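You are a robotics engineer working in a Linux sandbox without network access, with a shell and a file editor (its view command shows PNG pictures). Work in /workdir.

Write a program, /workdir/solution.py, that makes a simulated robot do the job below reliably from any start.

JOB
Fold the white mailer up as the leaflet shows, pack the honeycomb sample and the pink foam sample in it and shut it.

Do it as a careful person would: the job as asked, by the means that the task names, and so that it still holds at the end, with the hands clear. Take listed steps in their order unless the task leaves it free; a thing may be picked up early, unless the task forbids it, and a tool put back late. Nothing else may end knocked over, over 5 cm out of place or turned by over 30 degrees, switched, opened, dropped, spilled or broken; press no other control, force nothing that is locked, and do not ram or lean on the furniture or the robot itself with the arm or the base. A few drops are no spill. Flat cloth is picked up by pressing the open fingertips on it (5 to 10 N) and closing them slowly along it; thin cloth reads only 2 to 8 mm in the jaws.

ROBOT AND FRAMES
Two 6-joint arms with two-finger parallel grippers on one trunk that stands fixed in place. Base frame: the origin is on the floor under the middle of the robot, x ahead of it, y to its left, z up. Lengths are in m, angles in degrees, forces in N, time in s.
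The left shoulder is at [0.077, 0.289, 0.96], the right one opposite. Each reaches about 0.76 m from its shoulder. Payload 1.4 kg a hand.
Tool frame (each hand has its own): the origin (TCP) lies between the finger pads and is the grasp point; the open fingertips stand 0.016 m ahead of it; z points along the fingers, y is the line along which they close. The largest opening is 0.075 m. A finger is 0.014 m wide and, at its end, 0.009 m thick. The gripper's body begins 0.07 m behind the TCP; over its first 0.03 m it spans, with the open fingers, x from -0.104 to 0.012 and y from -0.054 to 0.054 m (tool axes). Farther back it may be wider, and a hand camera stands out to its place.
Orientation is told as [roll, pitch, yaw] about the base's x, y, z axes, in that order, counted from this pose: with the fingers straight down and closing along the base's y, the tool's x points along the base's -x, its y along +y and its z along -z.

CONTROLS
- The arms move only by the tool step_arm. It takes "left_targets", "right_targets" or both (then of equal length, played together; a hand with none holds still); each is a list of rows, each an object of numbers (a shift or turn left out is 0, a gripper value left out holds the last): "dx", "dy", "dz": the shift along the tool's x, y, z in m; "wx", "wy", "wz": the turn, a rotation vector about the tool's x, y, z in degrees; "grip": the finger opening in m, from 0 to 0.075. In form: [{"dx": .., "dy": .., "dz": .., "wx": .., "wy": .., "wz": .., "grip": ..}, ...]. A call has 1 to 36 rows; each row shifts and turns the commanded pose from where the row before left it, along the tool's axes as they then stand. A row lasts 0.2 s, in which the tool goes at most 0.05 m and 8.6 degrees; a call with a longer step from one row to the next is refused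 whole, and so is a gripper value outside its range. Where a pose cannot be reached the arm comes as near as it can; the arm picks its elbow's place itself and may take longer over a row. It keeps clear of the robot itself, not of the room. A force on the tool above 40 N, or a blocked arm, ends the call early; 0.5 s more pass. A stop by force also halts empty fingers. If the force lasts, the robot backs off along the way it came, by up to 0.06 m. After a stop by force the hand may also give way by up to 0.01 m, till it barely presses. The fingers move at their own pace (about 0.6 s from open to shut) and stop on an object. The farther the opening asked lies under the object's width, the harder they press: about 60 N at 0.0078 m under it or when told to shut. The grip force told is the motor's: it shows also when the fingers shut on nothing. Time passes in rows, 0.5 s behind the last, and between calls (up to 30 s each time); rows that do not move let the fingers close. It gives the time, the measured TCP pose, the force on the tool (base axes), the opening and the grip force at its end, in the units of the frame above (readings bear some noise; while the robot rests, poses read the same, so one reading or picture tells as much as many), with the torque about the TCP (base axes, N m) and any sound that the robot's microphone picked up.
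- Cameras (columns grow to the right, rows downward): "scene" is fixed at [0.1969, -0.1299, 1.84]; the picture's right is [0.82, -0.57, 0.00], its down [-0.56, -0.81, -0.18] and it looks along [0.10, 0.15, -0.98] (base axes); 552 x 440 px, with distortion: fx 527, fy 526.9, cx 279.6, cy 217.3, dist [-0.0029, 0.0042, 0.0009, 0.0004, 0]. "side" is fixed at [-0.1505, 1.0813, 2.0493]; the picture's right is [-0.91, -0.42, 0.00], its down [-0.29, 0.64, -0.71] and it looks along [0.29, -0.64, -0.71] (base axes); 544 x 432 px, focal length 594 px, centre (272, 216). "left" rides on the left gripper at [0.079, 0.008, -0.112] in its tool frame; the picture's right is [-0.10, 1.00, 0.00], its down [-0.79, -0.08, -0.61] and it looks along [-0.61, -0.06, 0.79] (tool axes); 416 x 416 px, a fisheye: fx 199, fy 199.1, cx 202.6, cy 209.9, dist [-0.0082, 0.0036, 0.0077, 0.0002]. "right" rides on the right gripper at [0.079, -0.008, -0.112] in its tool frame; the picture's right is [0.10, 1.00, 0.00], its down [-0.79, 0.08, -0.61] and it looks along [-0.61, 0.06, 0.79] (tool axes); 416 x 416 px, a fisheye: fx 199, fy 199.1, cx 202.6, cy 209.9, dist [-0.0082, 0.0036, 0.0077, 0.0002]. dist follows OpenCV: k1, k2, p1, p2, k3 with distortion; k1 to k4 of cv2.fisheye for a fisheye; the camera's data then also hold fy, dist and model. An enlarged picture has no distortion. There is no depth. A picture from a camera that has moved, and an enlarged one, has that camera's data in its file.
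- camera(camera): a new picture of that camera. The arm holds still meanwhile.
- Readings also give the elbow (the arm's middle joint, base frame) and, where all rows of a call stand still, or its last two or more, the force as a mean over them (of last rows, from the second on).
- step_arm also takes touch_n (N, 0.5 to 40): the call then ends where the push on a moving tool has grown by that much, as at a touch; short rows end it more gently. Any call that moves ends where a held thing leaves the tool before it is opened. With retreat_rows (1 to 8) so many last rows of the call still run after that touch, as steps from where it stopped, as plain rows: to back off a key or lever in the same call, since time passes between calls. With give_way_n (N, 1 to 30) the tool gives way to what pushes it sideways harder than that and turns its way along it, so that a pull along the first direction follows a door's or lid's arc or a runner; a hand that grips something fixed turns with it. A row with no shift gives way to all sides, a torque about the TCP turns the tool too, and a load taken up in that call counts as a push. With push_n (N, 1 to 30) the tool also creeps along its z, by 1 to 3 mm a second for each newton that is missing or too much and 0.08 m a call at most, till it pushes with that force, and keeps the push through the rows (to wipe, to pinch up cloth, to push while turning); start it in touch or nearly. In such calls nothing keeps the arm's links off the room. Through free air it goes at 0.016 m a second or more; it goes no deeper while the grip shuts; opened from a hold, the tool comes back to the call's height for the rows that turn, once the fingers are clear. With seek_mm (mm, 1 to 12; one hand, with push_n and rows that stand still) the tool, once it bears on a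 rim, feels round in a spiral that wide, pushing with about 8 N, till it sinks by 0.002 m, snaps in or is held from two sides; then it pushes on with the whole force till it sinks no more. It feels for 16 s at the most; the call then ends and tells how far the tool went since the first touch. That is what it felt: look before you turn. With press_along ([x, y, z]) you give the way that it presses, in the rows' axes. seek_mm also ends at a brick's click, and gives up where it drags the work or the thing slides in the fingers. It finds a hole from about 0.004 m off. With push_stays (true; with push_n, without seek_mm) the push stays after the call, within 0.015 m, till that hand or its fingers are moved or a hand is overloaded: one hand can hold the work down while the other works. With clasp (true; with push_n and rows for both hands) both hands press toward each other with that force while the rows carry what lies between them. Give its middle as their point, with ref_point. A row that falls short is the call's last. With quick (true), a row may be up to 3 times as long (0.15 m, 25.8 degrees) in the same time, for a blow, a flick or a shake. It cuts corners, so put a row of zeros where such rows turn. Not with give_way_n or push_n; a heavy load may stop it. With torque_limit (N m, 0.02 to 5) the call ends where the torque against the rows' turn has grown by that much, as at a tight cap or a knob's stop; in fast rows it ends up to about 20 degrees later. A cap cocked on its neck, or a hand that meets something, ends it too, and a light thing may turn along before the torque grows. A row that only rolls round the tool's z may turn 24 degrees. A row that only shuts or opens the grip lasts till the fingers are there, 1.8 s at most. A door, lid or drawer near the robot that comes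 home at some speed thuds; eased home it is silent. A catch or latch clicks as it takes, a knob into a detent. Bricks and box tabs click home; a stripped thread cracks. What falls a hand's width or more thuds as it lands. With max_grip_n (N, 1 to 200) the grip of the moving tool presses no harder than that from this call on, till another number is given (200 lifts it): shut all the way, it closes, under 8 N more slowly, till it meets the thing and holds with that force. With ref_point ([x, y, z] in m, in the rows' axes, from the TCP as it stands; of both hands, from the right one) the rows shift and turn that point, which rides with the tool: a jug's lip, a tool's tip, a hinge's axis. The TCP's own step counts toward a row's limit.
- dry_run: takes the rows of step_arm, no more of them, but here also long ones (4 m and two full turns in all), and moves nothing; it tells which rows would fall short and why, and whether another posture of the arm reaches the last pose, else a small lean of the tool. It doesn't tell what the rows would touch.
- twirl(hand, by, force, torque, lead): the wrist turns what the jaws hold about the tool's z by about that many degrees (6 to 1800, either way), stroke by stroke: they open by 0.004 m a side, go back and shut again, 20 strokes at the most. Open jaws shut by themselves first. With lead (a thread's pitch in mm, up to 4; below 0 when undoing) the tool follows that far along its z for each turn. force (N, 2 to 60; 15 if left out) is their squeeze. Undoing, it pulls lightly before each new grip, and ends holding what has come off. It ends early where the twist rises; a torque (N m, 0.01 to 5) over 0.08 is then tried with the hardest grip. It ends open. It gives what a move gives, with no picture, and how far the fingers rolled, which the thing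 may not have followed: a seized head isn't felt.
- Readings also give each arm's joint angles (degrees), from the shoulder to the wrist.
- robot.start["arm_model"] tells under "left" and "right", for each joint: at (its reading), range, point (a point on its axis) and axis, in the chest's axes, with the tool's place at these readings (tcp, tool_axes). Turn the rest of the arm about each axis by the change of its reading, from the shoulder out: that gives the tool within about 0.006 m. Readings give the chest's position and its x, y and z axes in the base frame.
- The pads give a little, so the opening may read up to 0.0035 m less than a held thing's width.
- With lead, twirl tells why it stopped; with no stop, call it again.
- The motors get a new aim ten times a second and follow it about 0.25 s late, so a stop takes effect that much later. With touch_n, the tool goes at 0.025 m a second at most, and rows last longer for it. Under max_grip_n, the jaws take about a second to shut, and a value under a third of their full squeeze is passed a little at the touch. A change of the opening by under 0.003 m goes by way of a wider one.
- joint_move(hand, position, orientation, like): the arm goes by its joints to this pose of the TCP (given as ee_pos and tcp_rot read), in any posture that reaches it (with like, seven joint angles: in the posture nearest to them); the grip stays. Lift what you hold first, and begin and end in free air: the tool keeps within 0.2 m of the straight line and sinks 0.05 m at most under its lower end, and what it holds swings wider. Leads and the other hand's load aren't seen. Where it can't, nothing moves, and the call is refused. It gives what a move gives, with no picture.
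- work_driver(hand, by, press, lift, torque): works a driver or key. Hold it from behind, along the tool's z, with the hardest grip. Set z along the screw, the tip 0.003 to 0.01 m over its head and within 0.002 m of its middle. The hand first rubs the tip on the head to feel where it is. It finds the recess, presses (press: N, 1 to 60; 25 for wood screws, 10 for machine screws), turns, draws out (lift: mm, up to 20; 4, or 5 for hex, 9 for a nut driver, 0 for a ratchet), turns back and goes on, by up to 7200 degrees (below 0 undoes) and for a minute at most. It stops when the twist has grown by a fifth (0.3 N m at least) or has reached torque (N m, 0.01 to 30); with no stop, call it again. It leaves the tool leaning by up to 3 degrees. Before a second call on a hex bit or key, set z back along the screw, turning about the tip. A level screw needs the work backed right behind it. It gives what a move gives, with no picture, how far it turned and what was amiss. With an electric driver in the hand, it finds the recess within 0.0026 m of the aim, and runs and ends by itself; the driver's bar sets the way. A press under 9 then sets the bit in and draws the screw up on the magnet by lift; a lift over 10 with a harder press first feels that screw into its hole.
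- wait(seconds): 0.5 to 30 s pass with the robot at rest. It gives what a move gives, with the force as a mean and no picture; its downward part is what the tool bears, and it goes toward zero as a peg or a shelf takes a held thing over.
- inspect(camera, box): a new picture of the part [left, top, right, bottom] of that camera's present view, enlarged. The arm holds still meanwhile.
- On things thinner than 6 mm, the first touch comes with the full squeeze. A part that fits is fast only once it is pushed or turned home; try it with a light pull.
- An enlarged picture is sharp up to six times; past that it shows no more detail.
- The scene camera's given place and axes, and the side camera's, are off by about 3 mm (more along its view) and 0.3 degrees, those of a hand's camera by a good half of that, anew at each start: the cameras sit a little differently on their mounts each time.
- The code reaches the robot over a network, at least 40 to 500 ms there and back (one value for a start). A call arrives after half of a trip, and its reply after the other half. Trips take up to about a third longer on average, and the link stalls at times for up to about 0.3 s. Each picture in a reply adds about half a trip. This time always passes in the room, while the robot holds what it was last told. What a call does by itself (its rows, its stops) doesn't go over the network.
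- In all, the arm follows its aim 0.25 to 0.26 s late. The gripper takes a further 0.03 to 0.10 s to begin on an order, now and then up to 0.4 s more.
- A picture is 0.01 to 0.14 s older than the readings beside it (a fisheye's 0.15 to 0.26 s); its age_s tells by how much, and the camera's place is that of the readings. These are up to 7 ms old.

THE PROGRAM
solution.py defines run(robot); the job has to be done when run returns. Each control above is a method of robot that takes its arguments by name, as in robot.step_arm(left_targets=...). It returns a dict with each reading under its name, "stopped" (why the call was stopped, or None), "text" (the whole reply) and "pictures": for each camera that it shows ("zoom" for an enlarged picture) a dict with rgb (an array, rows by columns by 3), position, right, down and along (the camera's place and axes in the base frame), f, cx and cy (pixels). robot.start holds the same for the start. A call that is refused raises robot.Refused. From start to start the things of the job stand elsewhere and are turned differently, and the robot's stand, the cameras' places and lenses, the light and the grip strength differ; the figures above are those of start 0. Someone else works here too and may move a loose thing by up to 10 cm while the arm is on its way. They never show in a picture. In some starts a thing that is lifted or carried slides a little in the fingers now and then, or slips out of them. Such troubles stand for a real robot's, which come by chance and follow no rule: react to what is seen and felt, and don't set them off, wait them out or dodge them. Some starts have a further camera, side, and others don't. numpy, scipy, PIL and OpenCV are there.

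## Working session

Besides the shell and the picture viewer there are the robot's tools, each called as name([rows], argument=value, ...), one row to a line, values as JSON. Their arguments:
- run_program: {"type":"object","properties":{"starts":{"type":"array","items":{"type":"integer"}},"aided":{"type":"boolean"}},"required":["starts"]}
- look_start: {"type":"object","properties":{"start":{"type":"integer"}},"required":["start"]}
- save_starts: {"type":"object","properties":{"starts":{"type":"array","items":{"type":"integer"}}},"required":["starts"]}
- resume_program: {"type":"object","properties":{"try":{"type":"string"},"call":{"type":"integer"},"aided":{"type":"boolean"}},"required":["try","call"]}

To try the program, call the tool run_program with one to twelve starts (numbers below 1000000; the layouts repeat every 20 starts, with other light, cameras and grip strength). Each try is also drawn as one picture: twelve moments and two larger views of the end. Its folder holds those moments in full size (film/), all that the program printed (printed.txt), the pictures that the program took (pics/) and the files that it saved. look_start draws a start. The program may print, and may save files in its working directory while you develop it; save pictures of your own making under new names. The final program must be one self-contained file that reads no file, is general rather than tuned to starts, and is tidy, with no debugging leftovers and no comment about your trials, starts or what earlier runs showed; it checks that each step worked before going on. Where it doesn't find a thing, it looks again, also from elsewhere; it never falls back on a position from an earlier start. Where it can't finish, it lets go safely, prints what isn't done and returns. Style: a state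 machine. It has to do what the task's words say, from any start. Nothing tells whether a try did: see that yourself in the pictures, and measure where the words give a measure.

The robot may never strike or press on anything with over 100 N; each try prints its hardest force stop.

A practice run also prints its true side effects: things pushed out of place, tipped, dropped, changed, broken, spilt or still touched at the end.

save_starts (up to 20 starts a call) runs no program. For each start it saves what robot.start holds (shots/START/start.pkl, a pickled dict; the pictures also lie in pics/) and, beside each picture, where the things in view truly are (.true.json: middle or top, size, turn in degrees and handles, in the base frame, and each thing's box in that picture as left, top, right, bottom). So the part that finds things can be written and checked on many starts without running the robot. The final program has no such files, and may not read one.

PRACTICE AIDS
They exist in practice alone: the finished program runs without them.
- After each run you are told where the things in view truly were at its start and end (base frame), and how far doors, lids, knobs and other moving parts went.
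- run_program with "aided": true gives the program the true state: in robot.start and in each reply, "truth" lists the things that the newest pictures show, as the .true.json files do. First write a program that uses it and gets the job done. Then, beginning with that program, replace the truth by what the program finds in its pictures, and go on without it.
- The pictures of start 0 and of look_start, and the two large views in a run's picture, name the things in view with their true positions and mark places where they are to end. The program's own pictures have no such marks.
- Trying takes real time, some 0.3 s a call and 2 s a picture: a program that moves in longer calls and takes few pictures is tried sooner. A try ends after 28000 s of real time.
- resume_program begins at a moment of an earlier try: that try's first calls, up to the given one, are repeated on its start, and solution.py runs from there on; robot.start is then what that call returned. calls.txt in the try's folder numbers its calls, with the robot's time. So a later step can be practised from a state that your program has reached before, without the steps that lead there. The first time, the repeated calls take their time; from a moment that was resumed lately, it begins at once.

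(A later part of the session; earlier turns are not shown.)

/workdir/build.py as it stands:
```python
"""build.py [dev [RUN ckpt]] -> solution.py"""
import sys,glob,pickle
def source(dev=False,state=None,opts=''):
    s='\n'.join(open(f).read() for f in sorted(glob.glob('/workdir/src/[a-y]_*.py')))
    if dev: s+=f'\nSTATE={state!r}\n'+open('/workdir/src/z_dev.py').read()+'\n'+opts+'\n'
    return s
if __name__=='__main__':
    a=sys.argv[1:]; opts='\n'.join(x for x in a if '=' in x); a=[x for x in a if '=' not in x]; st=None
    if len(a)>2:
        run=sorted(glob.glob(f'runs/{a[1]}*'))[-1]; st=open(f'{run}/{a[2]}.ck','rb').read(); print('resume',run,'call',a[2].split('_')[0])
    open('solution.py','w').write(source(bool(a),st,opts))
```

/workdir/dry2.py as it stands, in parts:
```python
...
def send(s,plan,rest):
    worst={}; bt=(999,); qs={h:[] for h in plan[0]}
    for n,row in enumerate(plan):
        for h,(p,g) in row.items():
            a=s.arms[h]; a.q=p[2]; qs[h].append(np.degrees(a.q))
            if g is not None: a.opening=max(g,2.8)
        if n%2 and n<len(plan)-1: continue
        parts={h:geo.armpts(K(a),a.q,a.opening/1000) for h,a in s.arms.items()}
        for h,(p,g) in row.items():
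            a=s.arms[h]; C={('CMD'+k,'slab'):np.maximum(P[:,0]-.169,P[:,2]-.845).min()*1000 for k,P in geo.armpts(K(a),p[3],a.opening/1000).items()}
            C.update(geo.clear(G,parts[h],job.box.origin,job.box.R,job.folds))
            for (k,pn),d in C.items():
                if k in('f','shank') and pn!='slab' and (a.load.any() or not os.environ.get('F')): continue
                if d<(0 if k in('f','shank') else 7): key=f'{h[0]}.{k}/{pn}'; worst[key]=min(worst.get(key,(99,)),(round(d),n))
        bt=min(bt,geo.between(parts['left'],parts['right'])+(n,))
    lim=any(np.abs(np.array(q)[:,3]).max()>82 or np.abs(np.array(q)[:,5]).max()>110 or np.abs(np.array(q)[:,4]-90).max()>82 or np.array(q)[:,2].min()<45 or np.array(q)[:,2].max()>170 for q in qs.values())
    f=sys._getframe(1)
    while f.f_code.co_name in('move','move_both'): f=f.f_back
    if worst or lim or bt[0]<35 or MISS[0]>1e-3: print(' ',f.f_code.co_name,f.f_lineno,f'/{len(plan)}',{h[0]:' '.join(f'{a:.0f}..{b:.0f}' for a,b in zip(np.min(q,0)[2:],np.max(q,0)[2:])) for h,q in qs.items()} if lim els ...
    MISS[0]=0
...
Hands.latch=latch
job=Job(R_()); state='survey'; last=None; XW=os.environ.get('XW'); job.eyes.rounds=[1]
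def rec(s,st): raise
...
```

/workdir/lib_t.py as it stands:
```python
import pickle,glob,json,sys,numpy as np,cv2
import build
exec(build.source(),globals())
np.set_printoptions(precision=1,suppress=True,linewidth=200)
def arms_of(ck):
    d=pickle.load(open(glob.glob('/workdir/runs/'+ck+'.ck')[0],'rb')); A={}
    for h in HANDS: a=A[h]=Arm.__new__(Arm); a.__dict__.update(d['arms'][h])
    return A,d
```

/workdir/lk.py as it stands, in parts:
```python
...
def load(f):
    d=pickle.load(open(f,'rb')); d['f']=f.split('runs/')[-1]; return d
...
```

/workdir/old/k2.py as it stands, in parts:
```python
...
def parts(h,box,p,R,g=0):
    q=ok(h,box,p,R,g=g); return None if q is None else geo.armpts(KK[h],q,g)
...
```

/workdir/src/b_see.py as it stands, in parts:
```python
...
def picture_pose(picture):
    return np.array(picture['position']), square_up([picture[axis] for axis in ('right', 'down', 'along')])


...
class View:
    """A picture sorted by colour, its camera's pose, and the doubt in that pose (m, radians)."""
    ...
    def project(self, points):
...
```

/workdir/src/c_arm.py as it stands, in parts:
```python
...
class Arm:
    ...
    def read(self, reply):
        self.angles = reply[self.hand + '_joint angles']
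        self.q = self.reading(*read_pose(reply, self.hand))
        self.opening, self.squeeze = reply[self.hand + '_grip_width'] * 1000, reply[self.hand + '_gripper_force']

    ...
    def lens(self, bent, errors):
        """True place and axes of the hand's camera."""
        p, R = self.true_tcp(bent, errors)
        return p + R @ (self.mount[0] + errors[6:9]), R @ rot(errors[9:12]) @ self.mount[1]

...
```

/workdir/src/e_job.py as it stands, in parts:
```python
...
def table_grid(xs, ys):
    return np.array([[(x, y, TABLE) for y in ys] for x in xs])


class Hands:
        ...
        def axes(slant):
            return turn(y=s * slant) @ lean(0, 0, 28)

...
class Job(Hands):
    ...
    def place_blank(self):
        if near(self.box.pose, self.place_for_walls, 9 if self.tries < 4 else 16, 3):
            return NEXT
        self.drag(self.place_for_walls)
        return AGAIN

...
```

View /workdir/runs/067_start9/film.png

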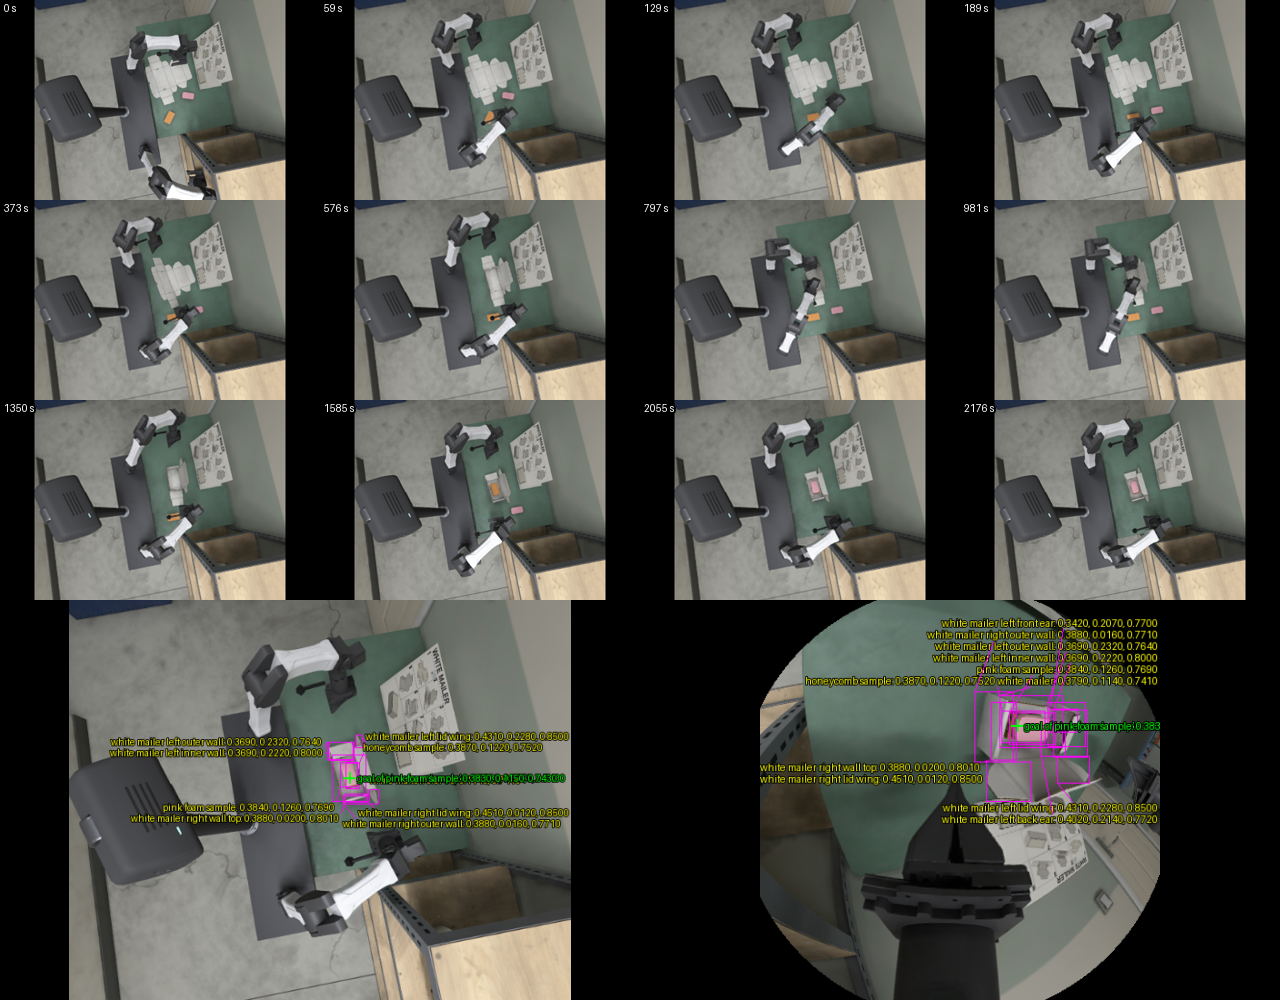

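```bash
cd /workdir && cat > /tmp/rk.py <<'EOF'
from lib_t import *
for i in range(20):
    T={}
    for f in glob.glob(f'shots/{i}/pics/*.true.json'):
        for x in json.load(open(f))['things']: T[x['name']]=x
    s=pickle.load(open(f'shots/{i}/start.pkl','rb')); p=s['pictures']['scene']; v=View(p,*picture_pose(p),(0,0))
    ys=np.arange(-0.6,-0.1,0.005); seen=lambda P:v.read(v.maps['table'],v.project(P))>0.5
    te=ys[seen(table_grid(np.arange(0.33,0.55,0.02),ys)).mean(0)>0.4].min(initial=0)
    xs=np.arange(0.1,0.7,0.004); edge=xs[seen(table_grid(xs,np.arange(-0.3,0.6,0.01))).mean(1)>0.08].min(initial=0.3)
    cks=sorted(glob.glob(f'runs/06[47]_start{i}/*place_blank.ck'))
    print(i,round(te,3),round(edge,3),round(pickle.load(open(cks[-1],'rb'))['job']['table_end'],2) if cks else None,{k:np.round(t['centre'],3).tolist() for k,t in T.items() if 'mailer' not in k and 'sample' not in k},np.round(s['arm_model']['right']['point'][0],3).tolist(),s['chest position'])
EOF
OMP_NUM_THREADS=1 PYTHONPATH=.:$PYTHONPATH python /tmp/rk.py | cut -c1-200; cat geo.py | head -40; grep -l "leant" runs/06[47]*/log.txt
```

```text
0 -0.415 0.172 -0.41 {} [0.06, -0.3, -0.041] [-0.0, -0.0, 0.9599]
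1 -0.38 0.244 -0.36 {} [0.06, -0.3, -0.041] [-0.0001, 0.0001, 0.96]
2 -0.465 0.3 -0.47 {} [0.06, -0.3, -0.041] [0.0, 0.0001, 0.9603]
3 -0.375 0.176 -0.42 {} [0.06, -0.3, -0.041] [0.0002, -0.0, 0.9602]
4 -0.31 0.3 -0.32 {} [0.06, -0.3, -0.041] [0.0, 0.0, 0.96]
5 -0.365 0.164 -0.36 {} [0.06, -0.3, -0.041] [0.0, -0.0, 0.9601]
6 -0.425 0.2 -0.41 {} [0.06, -0.3, -0.041] [-0.0, 0.0001, 0.9599]
7 -0.365 0.176 -0.36 {} [0.06, -0.3, -0.041] [0.0, -0.0, 0.96]
8 -0.26 0.204 -0.37 {} [0.06, -0.3, -0.041] [-0.0001, 0.0, 0.96]
9 -0.26 0.152 -0.27 {'glue pot': [0.546, -0.5, 1.009], 'rubber stamp': [0.496, -0.68, 1.003]} [0.06, -0.3, -0.041] [0.0001, -0.0002, 0.96]
10 -0.255 0.152 -0.27 {} [0.06, -0.3, -0.041] [-0.0001, 0.0001, 0.96]
11 -0.465 0.156 -0.47 {} [0.06, -0.3, -0.041] [0.0002, 0.0001, 0.9599]
12 -0.375 0.24 -0.38 {} [0.06, -0.3, -0.041] [-0.0, 0.0001, 0.9599]
13 -0.365 0.168 -0.36 {} [0.06, -0.3, -0.041] [0.0, 0.0001, 0.96]
14 -0.41 0.3 -0.42 {} [0.06, -0.3, -0.041] [-0.0, -0.0, 0.9601]
15 -0.37 0.252 -0.37 {} [0.06, -0.3, -0.041] [0.0, 0.0, 0.9601]
16 -0.32 0.3 -0.31 {} [0.06, -0.3, -0.041] [0.0001, -0.0001, 0.96]
17 -0.31 0.204 -0.32 {'glue pot': [0.596, -0.55, 1.009]} [0.06, -0.3, -0.041] [0.0, 0.0, 0.9601]
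18 -0.415 0.296 None {} [0.06, -0.3, -0.041] [0.0, 0.0, 0.96]
19 -0.315 0.252 -0.42 {} [0.06, -0.3, -0.041] [0.0001, 0.0002, 0.9601]
import numpy as np, pickle
from scipy.spatial import cKDTree
def boxpts(x0,x1,y0,y1,z0,z1,s=8):
    g=[np.linspace(a,b,max(2,int((b-a)/s)+1)) for a,b in((x0,x1),(y0,y1),(z0,z1))]
    P=np.stack(np.meshgrid(*g),-1).reshape(-1,3); return P[((P==[x0,y0,z0])|(P==[x1,y1,z1])).any(1)]
def handpts(g):
    """mm, origin at fingertip, tool axes -> dict of parts"""
    F=[]
    for z in np.arange(0,-87,-4.3):
        t=-z/86; x0=-7-53*t**1.25; x1=7+5*t; th=9+13*t
        for x in np.linspace(x0,x1,int((x1-x0)/5)+2): F+=[(x,g/2,z),(x,g/2+th,z),(x,g/2+th/2,z)]
    F=np.array(F); w=max(46,g/2+17)
    a=np.linspace(0,2*np.pi,16,endpoint=False)
    cyl=np.array([(-45+32*np.cos(t),32*np.sin(t),z) for t in a for z in range(-116,-190,-12)])
    F=np.vstack([F,F*[1,-1,1]])
    return {'f':F[F[:,2]>-12],'shank':F[F[:,2]<-12],'body':np.vstack([boxpts(-104 if g>30 else -96,12,-w,w,-116,-86),cyl]),'cam':np.vstack([np.array([79,0,-128])+22*sph(),boxpts(0,66,-6,6,-134,-122)])}
def sph(n=40):
    i=np.arange(n)+.5; z=1-2*i/n; a=i*2.39996; return np.c_[np.sqrt(1-z*z)*np.cos(a),np.sqrt(1-z*z)*np.sin(a),z]
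S=sph()
def armpts(K,q,g):
    p,R,J,pts=K.fk(q,True); tip=p+R@[0,0,.016]; d={k:v/1000@R.T+tip for k,v in handpts(g*1000).items()}
    ax4=J[3:,3]; ax5=J[3:,4]
    cs=[(pts[3]+ax4*t,.035) for t in(-.02,.02)]+[(pts[4]-ax5*t,.035) for t in(0,.04)]+[((pts[3]+pts[4])/2,.035)]
    d['wrist']=np.vstack([c+r*S for c,r in cs]); d['fore']=np.vstack([pts[2]+(pts[3]-pts[2])*t+.04*S for t in np.linspace(0,.9,8)])
    return d
def polydist(P,poly):
    A=np.array(poly,float); B=np.roll(A,-1,0); E=B-A; D=P[:,None,:2]-A
    t=np.clip((D*E).sum(-1)/(E*E).sum(-1),0,1); d=np.linalg.norm(D-t[...,None]*E,axis=-1).min(1)
    c=E[:,0]*D[...,1]-E[:,1]*D[...,0]; d[(c>=-20).all(1)|(c<=20).all(1)]=0
    return np.hypot(d,P[:,2])-1.4
def clear(G,parts,c,Rb,ang):
    out={}
    for k,P in parts.items():
        out[k,'table']=(P[:,2].min()-.74)*1000
        out[k,'slab']=np.maximum(P[:,0]-.169,P[:,2]-.845).min()*1000
        if k=='fore': continue
        Q=(P-c)@Rb*1000
        for n,(_,_,_,poly) in G['PANELS'].items():
            R,t=G['frame'](n,ang); L=(Q-t)@R; m=np.abs(L[:,2])<40
            if m.any(): out[k,n]=polydist(L[m],poly).min()
runs/067_start10/log.txt
runs/067_start9/log.txt
```

View /workdir/shots/9/pics/000_scene.png

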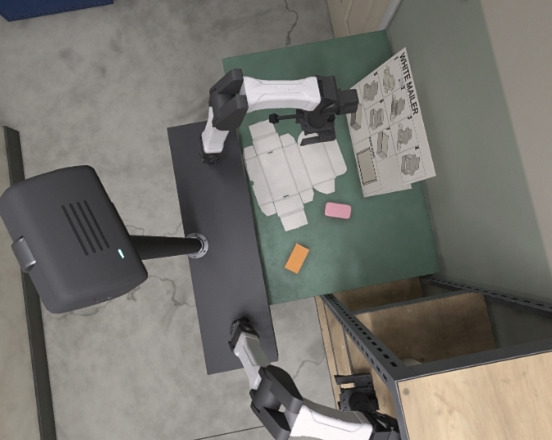

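```bash
cd /workdir && cat > /tmp/p.py <<'EOF'
s=open('dry2.py').read()
s=s.replace("        bt=min(bt,geo","""        if os.environ.get('RACK') and 'right' in row:
            for k,P in parts['right'].items():
                d=np.hypot(np.maximum(.33-P[:,0],0),np.maximum(P[:,1]+.28,0)); i_=d.argmin()
                if d[i_]<float(os.environ['RACK'])/1e3: key=f'RACK.{k}'; worst[key]=min(worst.get(key,(99,)),(round(d[i_]*1e3),str((P[i_]*1e3).round().astype(int))))
        bt=min(bt,geo""")
open('dry2.py','w').write(s)
EOF
python /tmp/p.py; RACK=30 OMP_NUM_THREADS=1 python dry2.py 9 2>&1 | grep -E "RACK|^[a-z]" | sed -E 's/ [lr]\.[a-zA-Z]+\/[a-z_]+=[-0-9]+@[0-9]+//g' | cut -c1-170
cat > /tmp/po.py <<'EOF'
from lib_t import *
s=pickle.load(open('shots/9/start.pkl','rb')); p=s['pictures']['scene']; v=View(p,*picture_pose(p),(0,0))
for px,zs in (((322,297),(0,.4,.74)),((398,378),(1.3,1.35,1.4)),((335,293),(.74,.6)),((438,272),(.74,))):
    r=v.axes@np.array([(px[0]-p['cx'])/p['f'],(px[1]-p['cy'])/p['f'],1])
    print(px,[(v.lens+r*(z-v.lens[2])/r[2]).round(3).tolist() for z in zs])
EOF
PYTHONPATH=.:$PYTHONPATH python /tmp/po.py
```

```text
survey
  survey 1294 /4  RACK.f=11@[ 319 -466  948] RACK.shank=0@[ 332 -476  975] RACK.body=0@[ 331 -567 1071] RACK.cam=24@[ 306 -505 1063] RACK.wrist=0@[ 331 -524 1138] RACK.fo
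  survey 1295 /12  RACK.body=0@[ 331 -539 1070] RACK.wrist=0@[ 331 -300 1159]  
calibrate rough
make_room honeycomb
make_room foam
place_blank
calibrate fine
lift_back
tip_blank
fold_front
fold_back
fold_ears left
fold_ears right
fold_side left
fold_side right
pack honeycomb
  home 984 /4  RACK.wrist=19@[ 415 -261 1104] RACK.fore=12@[ 328 -268 1134]  
  find_sample 1189 /5  RACK.wrist=25@[ 395 -255 1125] RACK.fore=19@[ 328 -261 1161]  
check_packed honeycomb
  home 984 /10  RACK.fore=12@[ 328 -268 1134] RACK.wrist=19@[ 415 -261 1104]  
pack foam
  find_sample 1189 /5  RACK.wrist=25@[ 395 -255 1125] RACK.fore=19@[ 328 -261 1161]  
check_packed foam
  home 984 /10  RACK.fore=12@[ 328 -268 1134] RACK.wrist=19@[ 415 -261 1104]  
fold_tuck
  home 984 /2  RACK.fore=22@[ 316 -263 1155]  
  fold_tuck 1558 /10  RACK.wrist=18@[ 482 -262 1083] RACK.fore=0@[ 332 -281 1134]  
  fold_tuck 1560 /4  RACK.fore=26@[ 317 -257 1125]  
  let_go 1086 /3  RACK.wrist=20@[ 391 -260  933] RACK.fore=16@[ 325 -265 1071]  
  home 984 /9  RACK.wrist=10@[ 408 -270 1042] RACK.fore=6@[ 326 -276 1119]  
fold_wing right
  home 984 /2  RACK.fore=22@[ 316 -263 1155]  
  fold_wing 1588 /17  RACK.wrist=1@[ 440 -279 1009] RACK.fore=0@[ 330 -280 1098]  
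  follow 773 /5  RACK.fore=19@[ 325 -261 1103]  
  follow 773 /3  RACK.fore=20@[ 322 -262 1105]  
  follow 773 /3  RACK.fore=23@[ 314 -263 1109]  
  follow 773 /3  RACK.fore=24@[ 329 -256 1090]  
  follow 773 /3  RACK.fore=27@[ 323 -254 1092]  
  fold_wing 1593 /19  RACK.fore=23@[ 320 -259 1098]  
  fold_wing 1594 /1  RACK.wrist=12@[ 421 -268  989] RACK.fore=5@[ 326 -276 1102]  
  home 984 /14  RACK.wrist=7@[ 391 -273 1017] RACK.fore=6@[ 337 -274 1089]  
fold_wing left
  home 984 /13  RACK.fore=22@[ 316 -263 1155]  
shut_lid
  shut_lid 1625 /10  RACK.fore=19@[ 323 -262 1111]  
  shut_lid 1648 /11  RACK.fore=19@[ 323 -262 1111]  
  home 984 /13  RACK.fore=19@[ 327 -261 1137]  
(322, 297) [[0.431, -0.423, 0.0], [0.39, -0.343, 0.4], [0.356, -0.275, 0.74]]
(398, 378) [[0.414, -0.342, 1.3], [0.4, -0.317, 1.35], [0.385, -0.293, 1.4]]
(335, 293) [[0.407, -0.269, 0.74], [0.427, -0.297, 0.6]]
(438, 272) [[0.808, -0.264, 0.74]]
```

```bash
cd /workdir && grep -B12 -A3 TROUBLE runs/067_start2/log.txt | sed -E 's/ (LBE|RBE|LFE|RFE|LO|RO|LT|RT|LI|RI)=[0-9-]+//g' | cut -c1-220; sed -i "s/^job=Job(R_());/if os.environ.get('PC'): PLACE_FOR_CLOSING=eval(os.environ['PC'])\nif os.environ.get('PP'): PLACE_FOR_PACKING=eval(os.environ['PP'])\njob=Job(R_());/; s/np.maximum(.33-P/np.maximum(.35-P/" dry2.py; for pc in "0.375,0.155,-85" "0.365,0.15,-92"; do echo "### $pc"; PC=$pc PP="0.38,0.12,-85" SKIP=1 RACK=35 OMP_NUM_THREADS=1 python dry2.py 9 2>&1 | sed -n '/^pack honey/,$p' | cut -c1-170; done
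```

```text
425 hold_front l[-47 -55 31] e[3 -1 0] r0 f1 g2.4/60 fr=88 ba=88 ba=3 | [4.4 -4.3] -0.3
428 hold_front l[-53 -57 31] e[-3 -3 -1] r1 f9 g2.4/60 fr=88 ba=88 ba=2 | [-1.7 -5.1] 0.6
429 home r[235 -4 115] e[5 7 -15] r5 f0 g0.1/41 fr=88 ba=88 ba=2 | [-1.8 -5.3] 0.7
   search [0.369, 0.117, -83.4] 0.38 hone [  3.9   5.8 180.4] 0.754 2
   track 0.024 0.43
  ERR [ 0.9 -0.7  0.1]
433 LOOK [370.4 115.6 -84.2] fr=87 ba=87 li=2
434 fold_tuck r[119 69 184] e[8 11 -21] r5 f0 g48.7/0 fr=88 ba=88 ba=2 | [-0.8 -2.2] -0.4
437 fold_tuck r[86 72 186] e[22 14 -4] r5 f0 g48.7/0 fr=87 ba=88 | [-4.3 2.8] 2.0
438 fold_tuck r[74 63 184] e[10 6 -7] r5 f0 g22.3/0 fr=87 ba=87 | [-4.5 2.9] 2.0
   ! 440 ['right hand out of reach, approached as far as the arm can: row 4 (row 4: joint 4 at its end (1 is at the shoulder); short by 0.003 m and 3.0 degrees
440 fold_tuck r[75 47 158] e[11 19 13] r21 f2 g21.1/0 fr=86 ba=87 li=-4 RW=-3 | [-4.6 4.6] 2.0
TROUBLE a pose was out of reach
445 back_off l[-82 -56 97] e[3 0 1] r0 f0 g27.3/0 fr=86 ba=87 li=-2 ba=8 | [-4.5 4.6] 2.1
446 back_off l[-230 -55 219] e[1 0 -1] r0 f0 g27.3/0 fr=86 ba=87 li=-2 ba=8 | [-4.6 4.5] 2.3
447 home l[-228 -10 130] e[2 0 0] r1 f0 g0.0/41 fr=86 ba=87 li=-2 ba=8 | [-4.6 4.3] 2.3
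### 0.375,0.155,-85
pack honeycomb
   carry honeycomb [ 320. -140. -180.] [385.  120.4 -85. ] (0, 20)
  carry 1250 /15  r.wrist/tuck=7@14  
check_packed honeycomb
  home 984 /10  RACK.fore=30@[ 349 -250 1143]  
pack foam
   carry foam [520. -60. -90.] [385.  120.4 -85. ] (0, 30)
check_packed foam
  home 984 /10  RACK.fore=30@[ 349 -250 1143]  
fold_tuck
  fold_tuck 1558 /10  RACK.fore=29@[ 341 -252 1139]  
fold_wing right
  fold_wing 1588 /17  RACK.fore=16@[ 345 -265 1092]  
  follow 773 /3  r.body/right_wing=5@2  
  fold_wing 1591 /1  r.body/right_wing=5@0  
  fold_wing 1593 /19  r.body/right_wing=5@0  
  fold_wing 1594 /1  RACK.fore=35@[ 343 -246 1073]  
fold_wing left
  fold_wing 1588 /17 {'l': '62..98 63..84 38..64 -18..69'}   
shut_lid
### 0.365,0.15,-92
pack honeycomb
   carry honeycomb [ 320. -140. -180.] [385.  120.4 -85. ] (0, 20)
  carry 1250 /15  r.wrist/tuck=7@14  
check_packed honeycomb
  home 984 /10  RACK.fore=30@[ 349 -250 1143]  
pack foam
   carry foam [520. -60. -90.] [385.  120.4 -85. ] (0, 30)
check_packed foam
  home 984 /10  RACK.fore=30@[ 349 -250 1143]  
fold_tuck
  fold_tuck 1558 /10  RACK.fore=28@[ 343 -253 1126] RACK.wrist=34@[ 416 -246 1057]  
  fold_tuck 1560 /4 {'r': '107..110 -22..-17 30..33 108..112'}   
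  fold_tuck 1561 /1 {'r': '107..107 -22..-22 33..33 112..112'}   
  fold_tuck 1562 /46 {'r': '108..123 -82..-25 34..37 29..112'}   
  home 984 /9  RACK.wrist=30@[ 345 -250 1028]  
fold_wing right
  fold_wing 1588 /17  RACK.wrist=15@[ 417 -265  964] RACK.fore=13@[ 353 -267 1063]  
  follow 773 /3  r.body/right_wing=5@2  
  fold_wing 1591 /1  r.body/right_wing=5@0  
  fold_wing 1593 /19  r.body/right_wing=5@0  
  fold_wing 1594 /1  RACK.wrist=28@[ 352 -252  964]  
  home 984 /14  RACK.wrist=28@[ 344 -252  977]  
fold_wing left
  fold_wing 1588 /17 {'l': '54..91 68..85 39..65 -22..64'}   MISS 3
  home 984 /14 {'l': '74..96 65..84 47..65 -29..42'}   
shut_lid
```

```bash
cd /workdir && awk '{n=($1=="!")?$2:$1} n+0>=395 && n+0<=424' runs/067_start2/log.txt | sed -E 's/ (LBE|RBE|LFE|RFE|LO|RO|LT|RT|LI|RI)=[0-9-]+//g' | cut -c1-200; sed -n '398,412p' runs/067_start2/calls.txt | cut -c1-200; echo; grep -c . runs/067_start2/calls.txt; grep -h -E "^[0-9]+ home" runs/067_start*/log.txt | grep -E " r([3-9]|[1-9][0-9]) " | wc -l;  for f in runs/067_start*/log.txt; do grep -E "^[0-9]+ home" $f | grep -E " r([3-9]|[1-9][0-9]) " | sed "s|^|$f |" | cut -c1-110; done
```

```text
396 carry r[406 168 2] e[-3 8 -3] r3 f0 g74.5/0 fr=87 ba=88 | [-0.8 1.5] 0.0
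400 carry r[407 170 11] e[-2 10 -29] r3 f0 g53.3/13 fr=87 ba=88 | [-0.8 1.5] 0.0
403 carry r[197 -33 89] e[7 7 -11] r5 f0 g53.3/13 fr=87 ba=88 | [-0.8 1.5] 0.0
406 carry r[6 -5 97] e[6 4 1] r5 f0 g53.3/13 fr=87 ba=88 | [-0.9 1.5] -0.0
409 carry r[1 0 28] e[1 -5 -1] r5 f0 g53.3/13 fr=87 ba=88 | [-0.9 1.5] 0.0
413 carry r[5 -3 99] e[5 6 3] r4 f0 g63.3/0 fr=87 ba=88 | [-0.9 0.9] -0.1
414 check_packed r[5 -3 99] e[5 6 3] r4 f0 g63.3/0 fr=87 ba=88 | [-0.9 0.9] -0.1
416 check_packed r[176 -34 102] e[6 6 -8] r4 f0 g63.3/0 fr=87 ba=88 | [-0.8 1. ] -0.1
417 home r[235 0 117] e[5 10 -13] r5 f0 g0.1/40 fr=87 ba=88 | [-0.8 1. ] -0.1
421 LOOK [378.1  96.2 -84.6] fr=88 ba=86
422 pinch_front l[-84 -55 94] e[-1 0 1] r1 f0 g32.0/0 fr=87 ba=88 | [-0.8 1.6] -0.1
423 pinch_front l[-50 -52 32] e[0 0 0] r0 f0 g32.0/0 fr=87 ba=88 | [-0.9 1.7] 0.0
424 pinch_front l[-51 -56 31] e[-1 -2 -1] r1 f0 g2.4/60 fr=88 ba=88 ba=2 | [-1.3 -4.3] 0.5
398 1004.2 s step_arm
399 1007.6 s step_arm
400 1009.5 s step_arm
401 1010.9 s step_arm
402 1012.3 s step_arm
403 1017.8 s step_arm
404 1019.2 s step_arm
405 1020.7 s step_arm
406 1024.5 s step_arm
407 1026.0 s step_arm
408 1027.4 s step_arm
409 1031.1 s step_arm
410 1032.5 s step_arm
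411 1033.9 s step_arm
412 1036.1 s step_arm

636
4
runs/067_start2/log.txt 382 home r[236 0 118] e[6 10 -12] r5 f0 g0.0/47 LI=99 LT=80 LO=90 LBE=89 LFE=89 RFE=89
runs/067_start2/log.txt 417 home r[235 0 117] e[5 10 -13] r5 f0 g0.1/40 LI=99 LT=80 LO=90 LBE=89 LFE=89 RFE=89
runs/067_start2/log.txt 429 home r[235 -4 115] e[5 7 -15] r5 f0 g0.1/41 LI=99 LT=81 LO=90 LBE=89 LFE=89 RFE=89
runs/067_start5/log.txt 355 home r[237 -10 126] e[7 0 -4] r4 f0 g0.1/41 LBE=89 ba=90 LO=90 LT=80 LI=99 LFE=89 
```

```bash
cd /workdir && awk '{n=($1=="!")?$2:$1} n+0>=346 && n+0<=383' runs/067_start2/log.txt | sed -E 's/ (LBE|RBE|LFE|RFE|LO|RO|LT|RT|LI|RI)=[0-9-]+//g' | cut -c1-260; grep -h "   ! " runs/06[47]_start*/log.txt | grep -v -E "heard: click'\]|held thing|blocked" | cut -c1-170 | sed -E 's/[0-9]+/N/g' | sort | uniq -c | sort -rn | head
```

```text
348 LOOK [383.7  98.1 -84.6] fr=89 ba=86 li=3
349 let_go l[-52 -54 32] e[0 1 0] r0 f0 g30.3/0 fr=89 ba=88 | [-0.4 0.7] -0.1
350 let_go l[-84 -53 94] e[2 1 0] r0 f0 g30.3/0 fr=89 ba=88 | [-0.4 0.7] -0.1
351 home l[-229 -8 130] e[1 1 0] r0 f0 g0.0/41 fr=89 ba=88 | [-0.4 0.7] -0.1
355 LOOK [383.2  97.9 -84.6] fr=89 ba=86 li=3
356 find_sample r[257 -137 212] e[1 1 2] r1 f0 g74.8/0 fr=89 ba=88 | [-0.6 1.2] -0.0
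359 carry r[374 12 111] e[-2 -3 -4] r1 f0 g74.8/0 fr=89 ba=88 | [-0.6 1.2] -0.0
360 carry r[375 14 49] e[-1 -1 -1] r0 f0 g74.8/0 fr=89 ba=88 | [-0.5 1.2] -0.0
362 carry r[372 9 30] e[-1 -1 0] r0 f0 g74.8/0 fr=89 ba=88 | [-0.6 1.2] -0.0
365 carry r[372 11 6] e[-1 0 1] r0 f0 g74.8/0 fr=89 ba=88 | [-0.5 1.2] -0.0
367 carry r[373 11 42] e[0 0 2] r0 f0 g53.1/14 fr=89 ba=88 | [-0.5 1.2] -0.0
369 carry r[190 -37 100] e[0 3 0] r0 f0 g53.1/14 fr=89 ba=88 | [-0.6 1.2] -0.0
371 carry r[-1 -7 97] e[-1 2 1] r1 f0 g53.1/14 fr=89 ba=88 | [-0.5 1.1] 0.0
374 carry r[-3 0 24] e[-3 -5 13] r2 f0 g53.1/14 fr=89 ba=88 | [-0.7 -0.4] -0.1
   ! 377 ["right hand out of reach, approached as far as the arm can: row 1 (row 1: the arm can't take that pose from this posture; short by 0.0 m and 4.0 degr
378 carry r[5 -3 99] e[5 6 3] r4 f0 g63.0/0 fr=87 ba=88 | [0.3 -3. ] 0.0
379 check_packed r[5 -3 99] e[5 6 3] r4 f0 g63.0/0 fr=87 ba=88 | [0.3 -3. ] 0.0
381 check_packed r[176 -33 100] e[6 8 -10] r5 f0 g63.0/0 fr=87 ba=88 | [0.5 -3. ] 0.1
382 home r[236 0 118] e[6 10 -12] r5 f0 g0.0/47 fr=87 ba=88 | [0.5 -3. ] 0.1
    184    ! N ['hardest press of base, trunk or arm so far: N N']
     45    ! N ['the right forearm leant on something, up to N N', 'hardest press of base, trunk or arm so far: N N']
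     17    ! N ['the right forearm leant on something, up to N N', 'hardest press of base, trunk or arm so far: N N', 'stopped in row N (right hand): the arm was b
     12    ! N ['the right forearm leant on something, up to N N', 'hardest press of base, trunk or arm so far: N N', 'stopped in row N (right hand): the arm was 
      3    ! N ['stopped in row N (left hand): the force on the tool passed its limit at N N (the readings are from after the stop); the commanded pose is now the m
      2    ! N ["right hand out of reach, approached as far as the arm can: row N (row N: the arm can't take that pose from this posture; short by N.N m and N.N degr
      1    ! N ['the right forearm leant on something, up to N N']
      1    ! N ['stopped in row N (right hand): the force on the tool passed its limit at N N (the readings are from after the stop); the commanded pose is now the 
      1    ! N ['stopped in row N (right hand): the force on the tool passed its limit at N N (the readings are from after the stop); the commanded pose is now the
      1    ! N ['right hand out of reach, approached as far as the arm can: row N (row N: joint N at its end (N is at the shoulder); short by N.N m and N.N degrees
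```

```bash
cd /workdir && grep -E "^cal" runs/067_start11/log.txt; W=150 ./lg 067_start11 "lift_back" | head -32; echo ....; grep -B7 -A1 TROUBLE runs/067_start12/log.txt | cut -c1-170;  echo ....; awk '{n=($1=="!")?$2:$1} n+0>=556 && n+0<=583' runs/067_start15/log.txt | sed -E 's/ (LBE|RBE|LFE|RFE|LT|RT|LI|RI)=[0-9-]+//g' | cut -c1-140
```

```text
cal True 8 [8.7 2.1 0.2] 3s [ 0.  -1.2  0.7 -8.1 -0.2  3.9] [-0.1  0.6 -0.8 -0.5 -0.4 -1. ]
cal True 16 [-0.5 -0.1 -0. ] 5s [-0.  -0.7  0.9 -8.6 -0.3  4. ] [-0.1  0.4 -0.6 -0.4 -0.6 -1. ]
===== 92 lift_back t=177
93 press r[30 4 10] e[0 -1 -2] r0 f0 g0.3/42  | [-0.6 1. ] -0.0
94 press r[33 3 4] e[3 -2 -2] r1 f14 g0.3/42  | [-0.6 1. ] -0.0
   search [0.318, 0.181, -83.502] 0.6 pink [ 181.2 -426.4  149.6] 0.748 0
   track 0.024 0.69
  ERR [ 0.1 -0.9  0. ] 
98 LOOK [316.8 182.2 -83.7]
99 lift_back l[-110 198 26] e[2 -11 -21] r4 f0 g0.2/45  | [-0.9 0.1] 0.1
   fit 1
101 meet_edge l[-112 206 10] e[0 -3 -6] r1 f0 g0.2/45  | [-0.9 0.1] 0.1
102 meet_edge l[-112 208 5] e[1 -2 0] r0 f0 g0.2/45  | [-0.9 0.1] 0.1
104 meet_edge l[-111 210 5] e[1 0 6] r0 f4 g0.2/46  | [-0.9 0.1] 0.1
105 meet_edge l[-98 181 9] e[12 -29 4] r6 f7 g0.2/45  | [-0.9 0.1] 0.1
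106 meet_edge l[-93 157 4] e[4 -23 -5] r5 f7 g0.2/45  | [-0.9 0.1] 0.1
107 meet_edge l[-85 145 3] e[7 -12 0] r3 f7 g0.2/45  | [-0.9 0.1] 0.1
108 meet_edge l[-78 136 4] e[6 -9 0] r3 f7 g0.2/45  | [-0.9 0.1] 0.1
109 meet_edge l[-71 126 3] e[6 -9 0] r3 f7 g0.2/46  | [-0.9 0.1] 0.1
110 lift_by_edge l[-53 -35 141] e[17 -1 -6] r4 f7 g0.2/46  | [-1. 0.1] 0.0
111 lift_by_edge l[-71 82 108] e[0 1 0] r0 f0 g0.2/46  | [-1.1 0.1] 0.0
112 lift_back l[-189 62 168] e[1 1 -1] r0 f0 g0.2/46  | [-1.3 0.1] 0.0
113 unpress r[25 8 39] e[-5 4 3] r1 f0 g0.3/43  | [-1.4 0.2] -0.0
114 lift_back r[151 -19 109] e[1 1 -1] r0 f0 g0.3/43  | [-1.5 0.2] -0.0
115 home l[-230 -8 128] e[1 2 -1] r0 f0 g0.2/45 r[229 -8 130] e[-1 2 0] r0 f0 g0.3/42  | [-1.4 0.1] 0.0
   search [0.318, 0.183, -83.155] 0.47 pink [ 181.5 -428.   149.2] 0.748 0
   track 0.024 0.8
  ERR [ 0.7 -0.4  0. ] 
119 LOOK [317.5 183.3 -83.7] 
===== 119 lift_back t=236
122 press r[30 3 10] e[0 -2 -2] r0 f0 g0.3/42  | [-1.1 0.5] -0.0
123 press r[33 3 4] e[3 -2 -2] r1 f14 g0.3/42  | [-1.1 0.5] -0.0
   search [0.319, 0.182, -83.481] 0.55 pink [ 179.9 -427.3  149.5] 0.748 0
   track 0.024 0.61
....
  ERR [ 0.8 -0.3 -0.1] 
65 LOOK [360.3 187.4 -85. ] 
===== 65 place_blank t=119
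68 drag l[-133 16 13] e[2 -2 -2] r1 f0 g0.0/42 r[136 13 8] e[1 -5 -7] r1 f0 g0.0/42  | [-0.4 -0.9] 0.1
69 drag l[-132 18 1] e[2 0 -3] r0 f9 g0.0/42 r[135 14 3] e[0 -4 -1] r1 f9 g0.0/42  | [-0.4 -0.9] 0.1
   ! 70 ['stopped in row 6 (left hand): the force on the tool passed its limit at 40 N (the readings are from after the stop); the commanded pose is now the m
70 drag l[-129 -6 2] e[0 0 -2] r2 f10 g0.0/0 r[136 14 4] e[-4 -3 0] r0 f10 g0.0/43  | [2.2 -5.9] 1.7
TROUBLE stopped in row 6 (left hand): the force on the tool passed its limit at 40 N (the readings are from after the stop); the commanded pose is now the measured one
73 back_off l[-129 -2 75] e[0 2 0] r0 f0 g0.0/0  | [2.2 -5.9] 1.7
....
557 latch r[94 -5 32] e[-1 7 8] r1 f0 g22.5/1 LO=52 fr=91 ba=86 RO=88 | [6.8 3.8] -0.4
560 latch r[99 -5 29] e[4 7 7] r0 f5 g8.4/32 LO=52 fr=91 ba=86 RO=90 | [6.9 4.3] -0.3
561 latch r[100 -5 28] e[5 7 8] r0 f9 g8.4/33 LO=52 fr=91 ba=86 RO=90 | [6.9 4.3] -0.3
562 latch r[101 -5 27] e[6 8 9] r0 f13 g8.4/33 LO=52 fr=91 ba=86 RO=90 | [6.9 4.3] -0.3
563 latch r[101 -5 27] e[6 8 12] r0 f15 g8.4/33 LO=52 fr=91 ba=86 RO=90 | [7. 4.5] -0.2
564 latch r[99 -5 31] e[4 8 12] r0 f3 g8.4/32 LO=52 fr=91 ba=86 RO=90 | [7. 4.5] -0.2
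566 latch r[94 -4 32] e[-1 8 9] r1 f0 g21.4/1 LO=52 fr=91 ba=86 RO=89 | [7.1 4.6] -0.2
567 let_go r[94 -4 33] e[-1 8 9] r1 f0 g39.8/0 LO=52 fr=91 ba=86 RO=88 | [7.2 4.5] -0.2
568 let_go r[95 -44 88] e[0 1 2] r0 f0 g39.7/0 LO=52 fr=92 ba=86 RO=52 | [7.3 4.6] -0.2
569 home r[232 -4 133] e[2 7 3] r1 f0 g0.0/39 LO=52 fr=93 ba=81 RO=52 | [7.3 4.6] -0.2
570 let_go l[-50 -50 33] e[0 3 1] r1 f0 g39.6/0 LO=47 fr=87 ba=80 RO=52 | [4. 3.8] -0.7
571 let_go l[-84 -51 96] e[-1 2 2] r0 f0 g39.7/0 LO=47 fr=87 ba=80 RO=52 | [4. 3.8] -0.7
572 home l[-232 -9 131] e[-2 2 0] r0 f0 g0.0/39 LO=47 fr=87 ba=80 RO=51 | [3.9 3.7] -0.7
577 LOOK [390.5 218.2 -87.5] fr=86 ba=111 li=4 LO=88 RO=27
580 pinch_front l[-84 -58 93] e[-1 -1 0] r0 f0 g31.7/0 LO=47 fr=87 ba=80 RO=51 | [33. 0.4] 0.1
581 pinch_front l[-46 -60 58] e[4 -7 26] r3 f0 g31.4/0 LO=65 fr=87 ba=86 RO=51 | [33.3 0.5] 0.1
582 pinch_front l[-43 -40 61] e[7 12 29] r4 f0 g0.0/40 LO=66 fr=92 ba=86 RO=51 | [35.8 5.5] -1.2
```

```bash
cd /workdir && ls runs/067_start11/pics | awk -F_ '$1+0>=94 && $1+0<=102' | grep png | tr '\n' ' '; ls runs/067_start11/film shots/11/pics | tr '\n' ' '; python - <<'EOF'
import cv2,glob,numpy as np
fs=sorted(glob.glob('/workdir/runs/067_start11/pics/*left.png'),key=lambda f:int(f.split('/')[-1].split('_')[0]))
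print([f.split('/')[-1] for f in fs][12:20])
EOF
```

```text
094_right.png 096_right.png 099_right.png 101_right.png runs/067_start11/film: 00_0s.png 01_24s.png 02_54s.png 03_81s.png 04_107s.png 05_142s.png 06_188s.png 07_245s.png 08_308s.png 09_407s.png 10_505s.png 11_622s.png  shots/11/pics: 000_left.json 000_left.png 000_left.true.json 000_right.json 000_right.png 000_right.true.json 000_scene.json 000_scene.png 000_scene.true.json 000_side.json 000_side.png 000_side.true.json ['083_left.png', '085_left.png', '088_left.png', '090_left.png', '118_left.png', '122_left.png', '142_left.png', '151_left.png']
```

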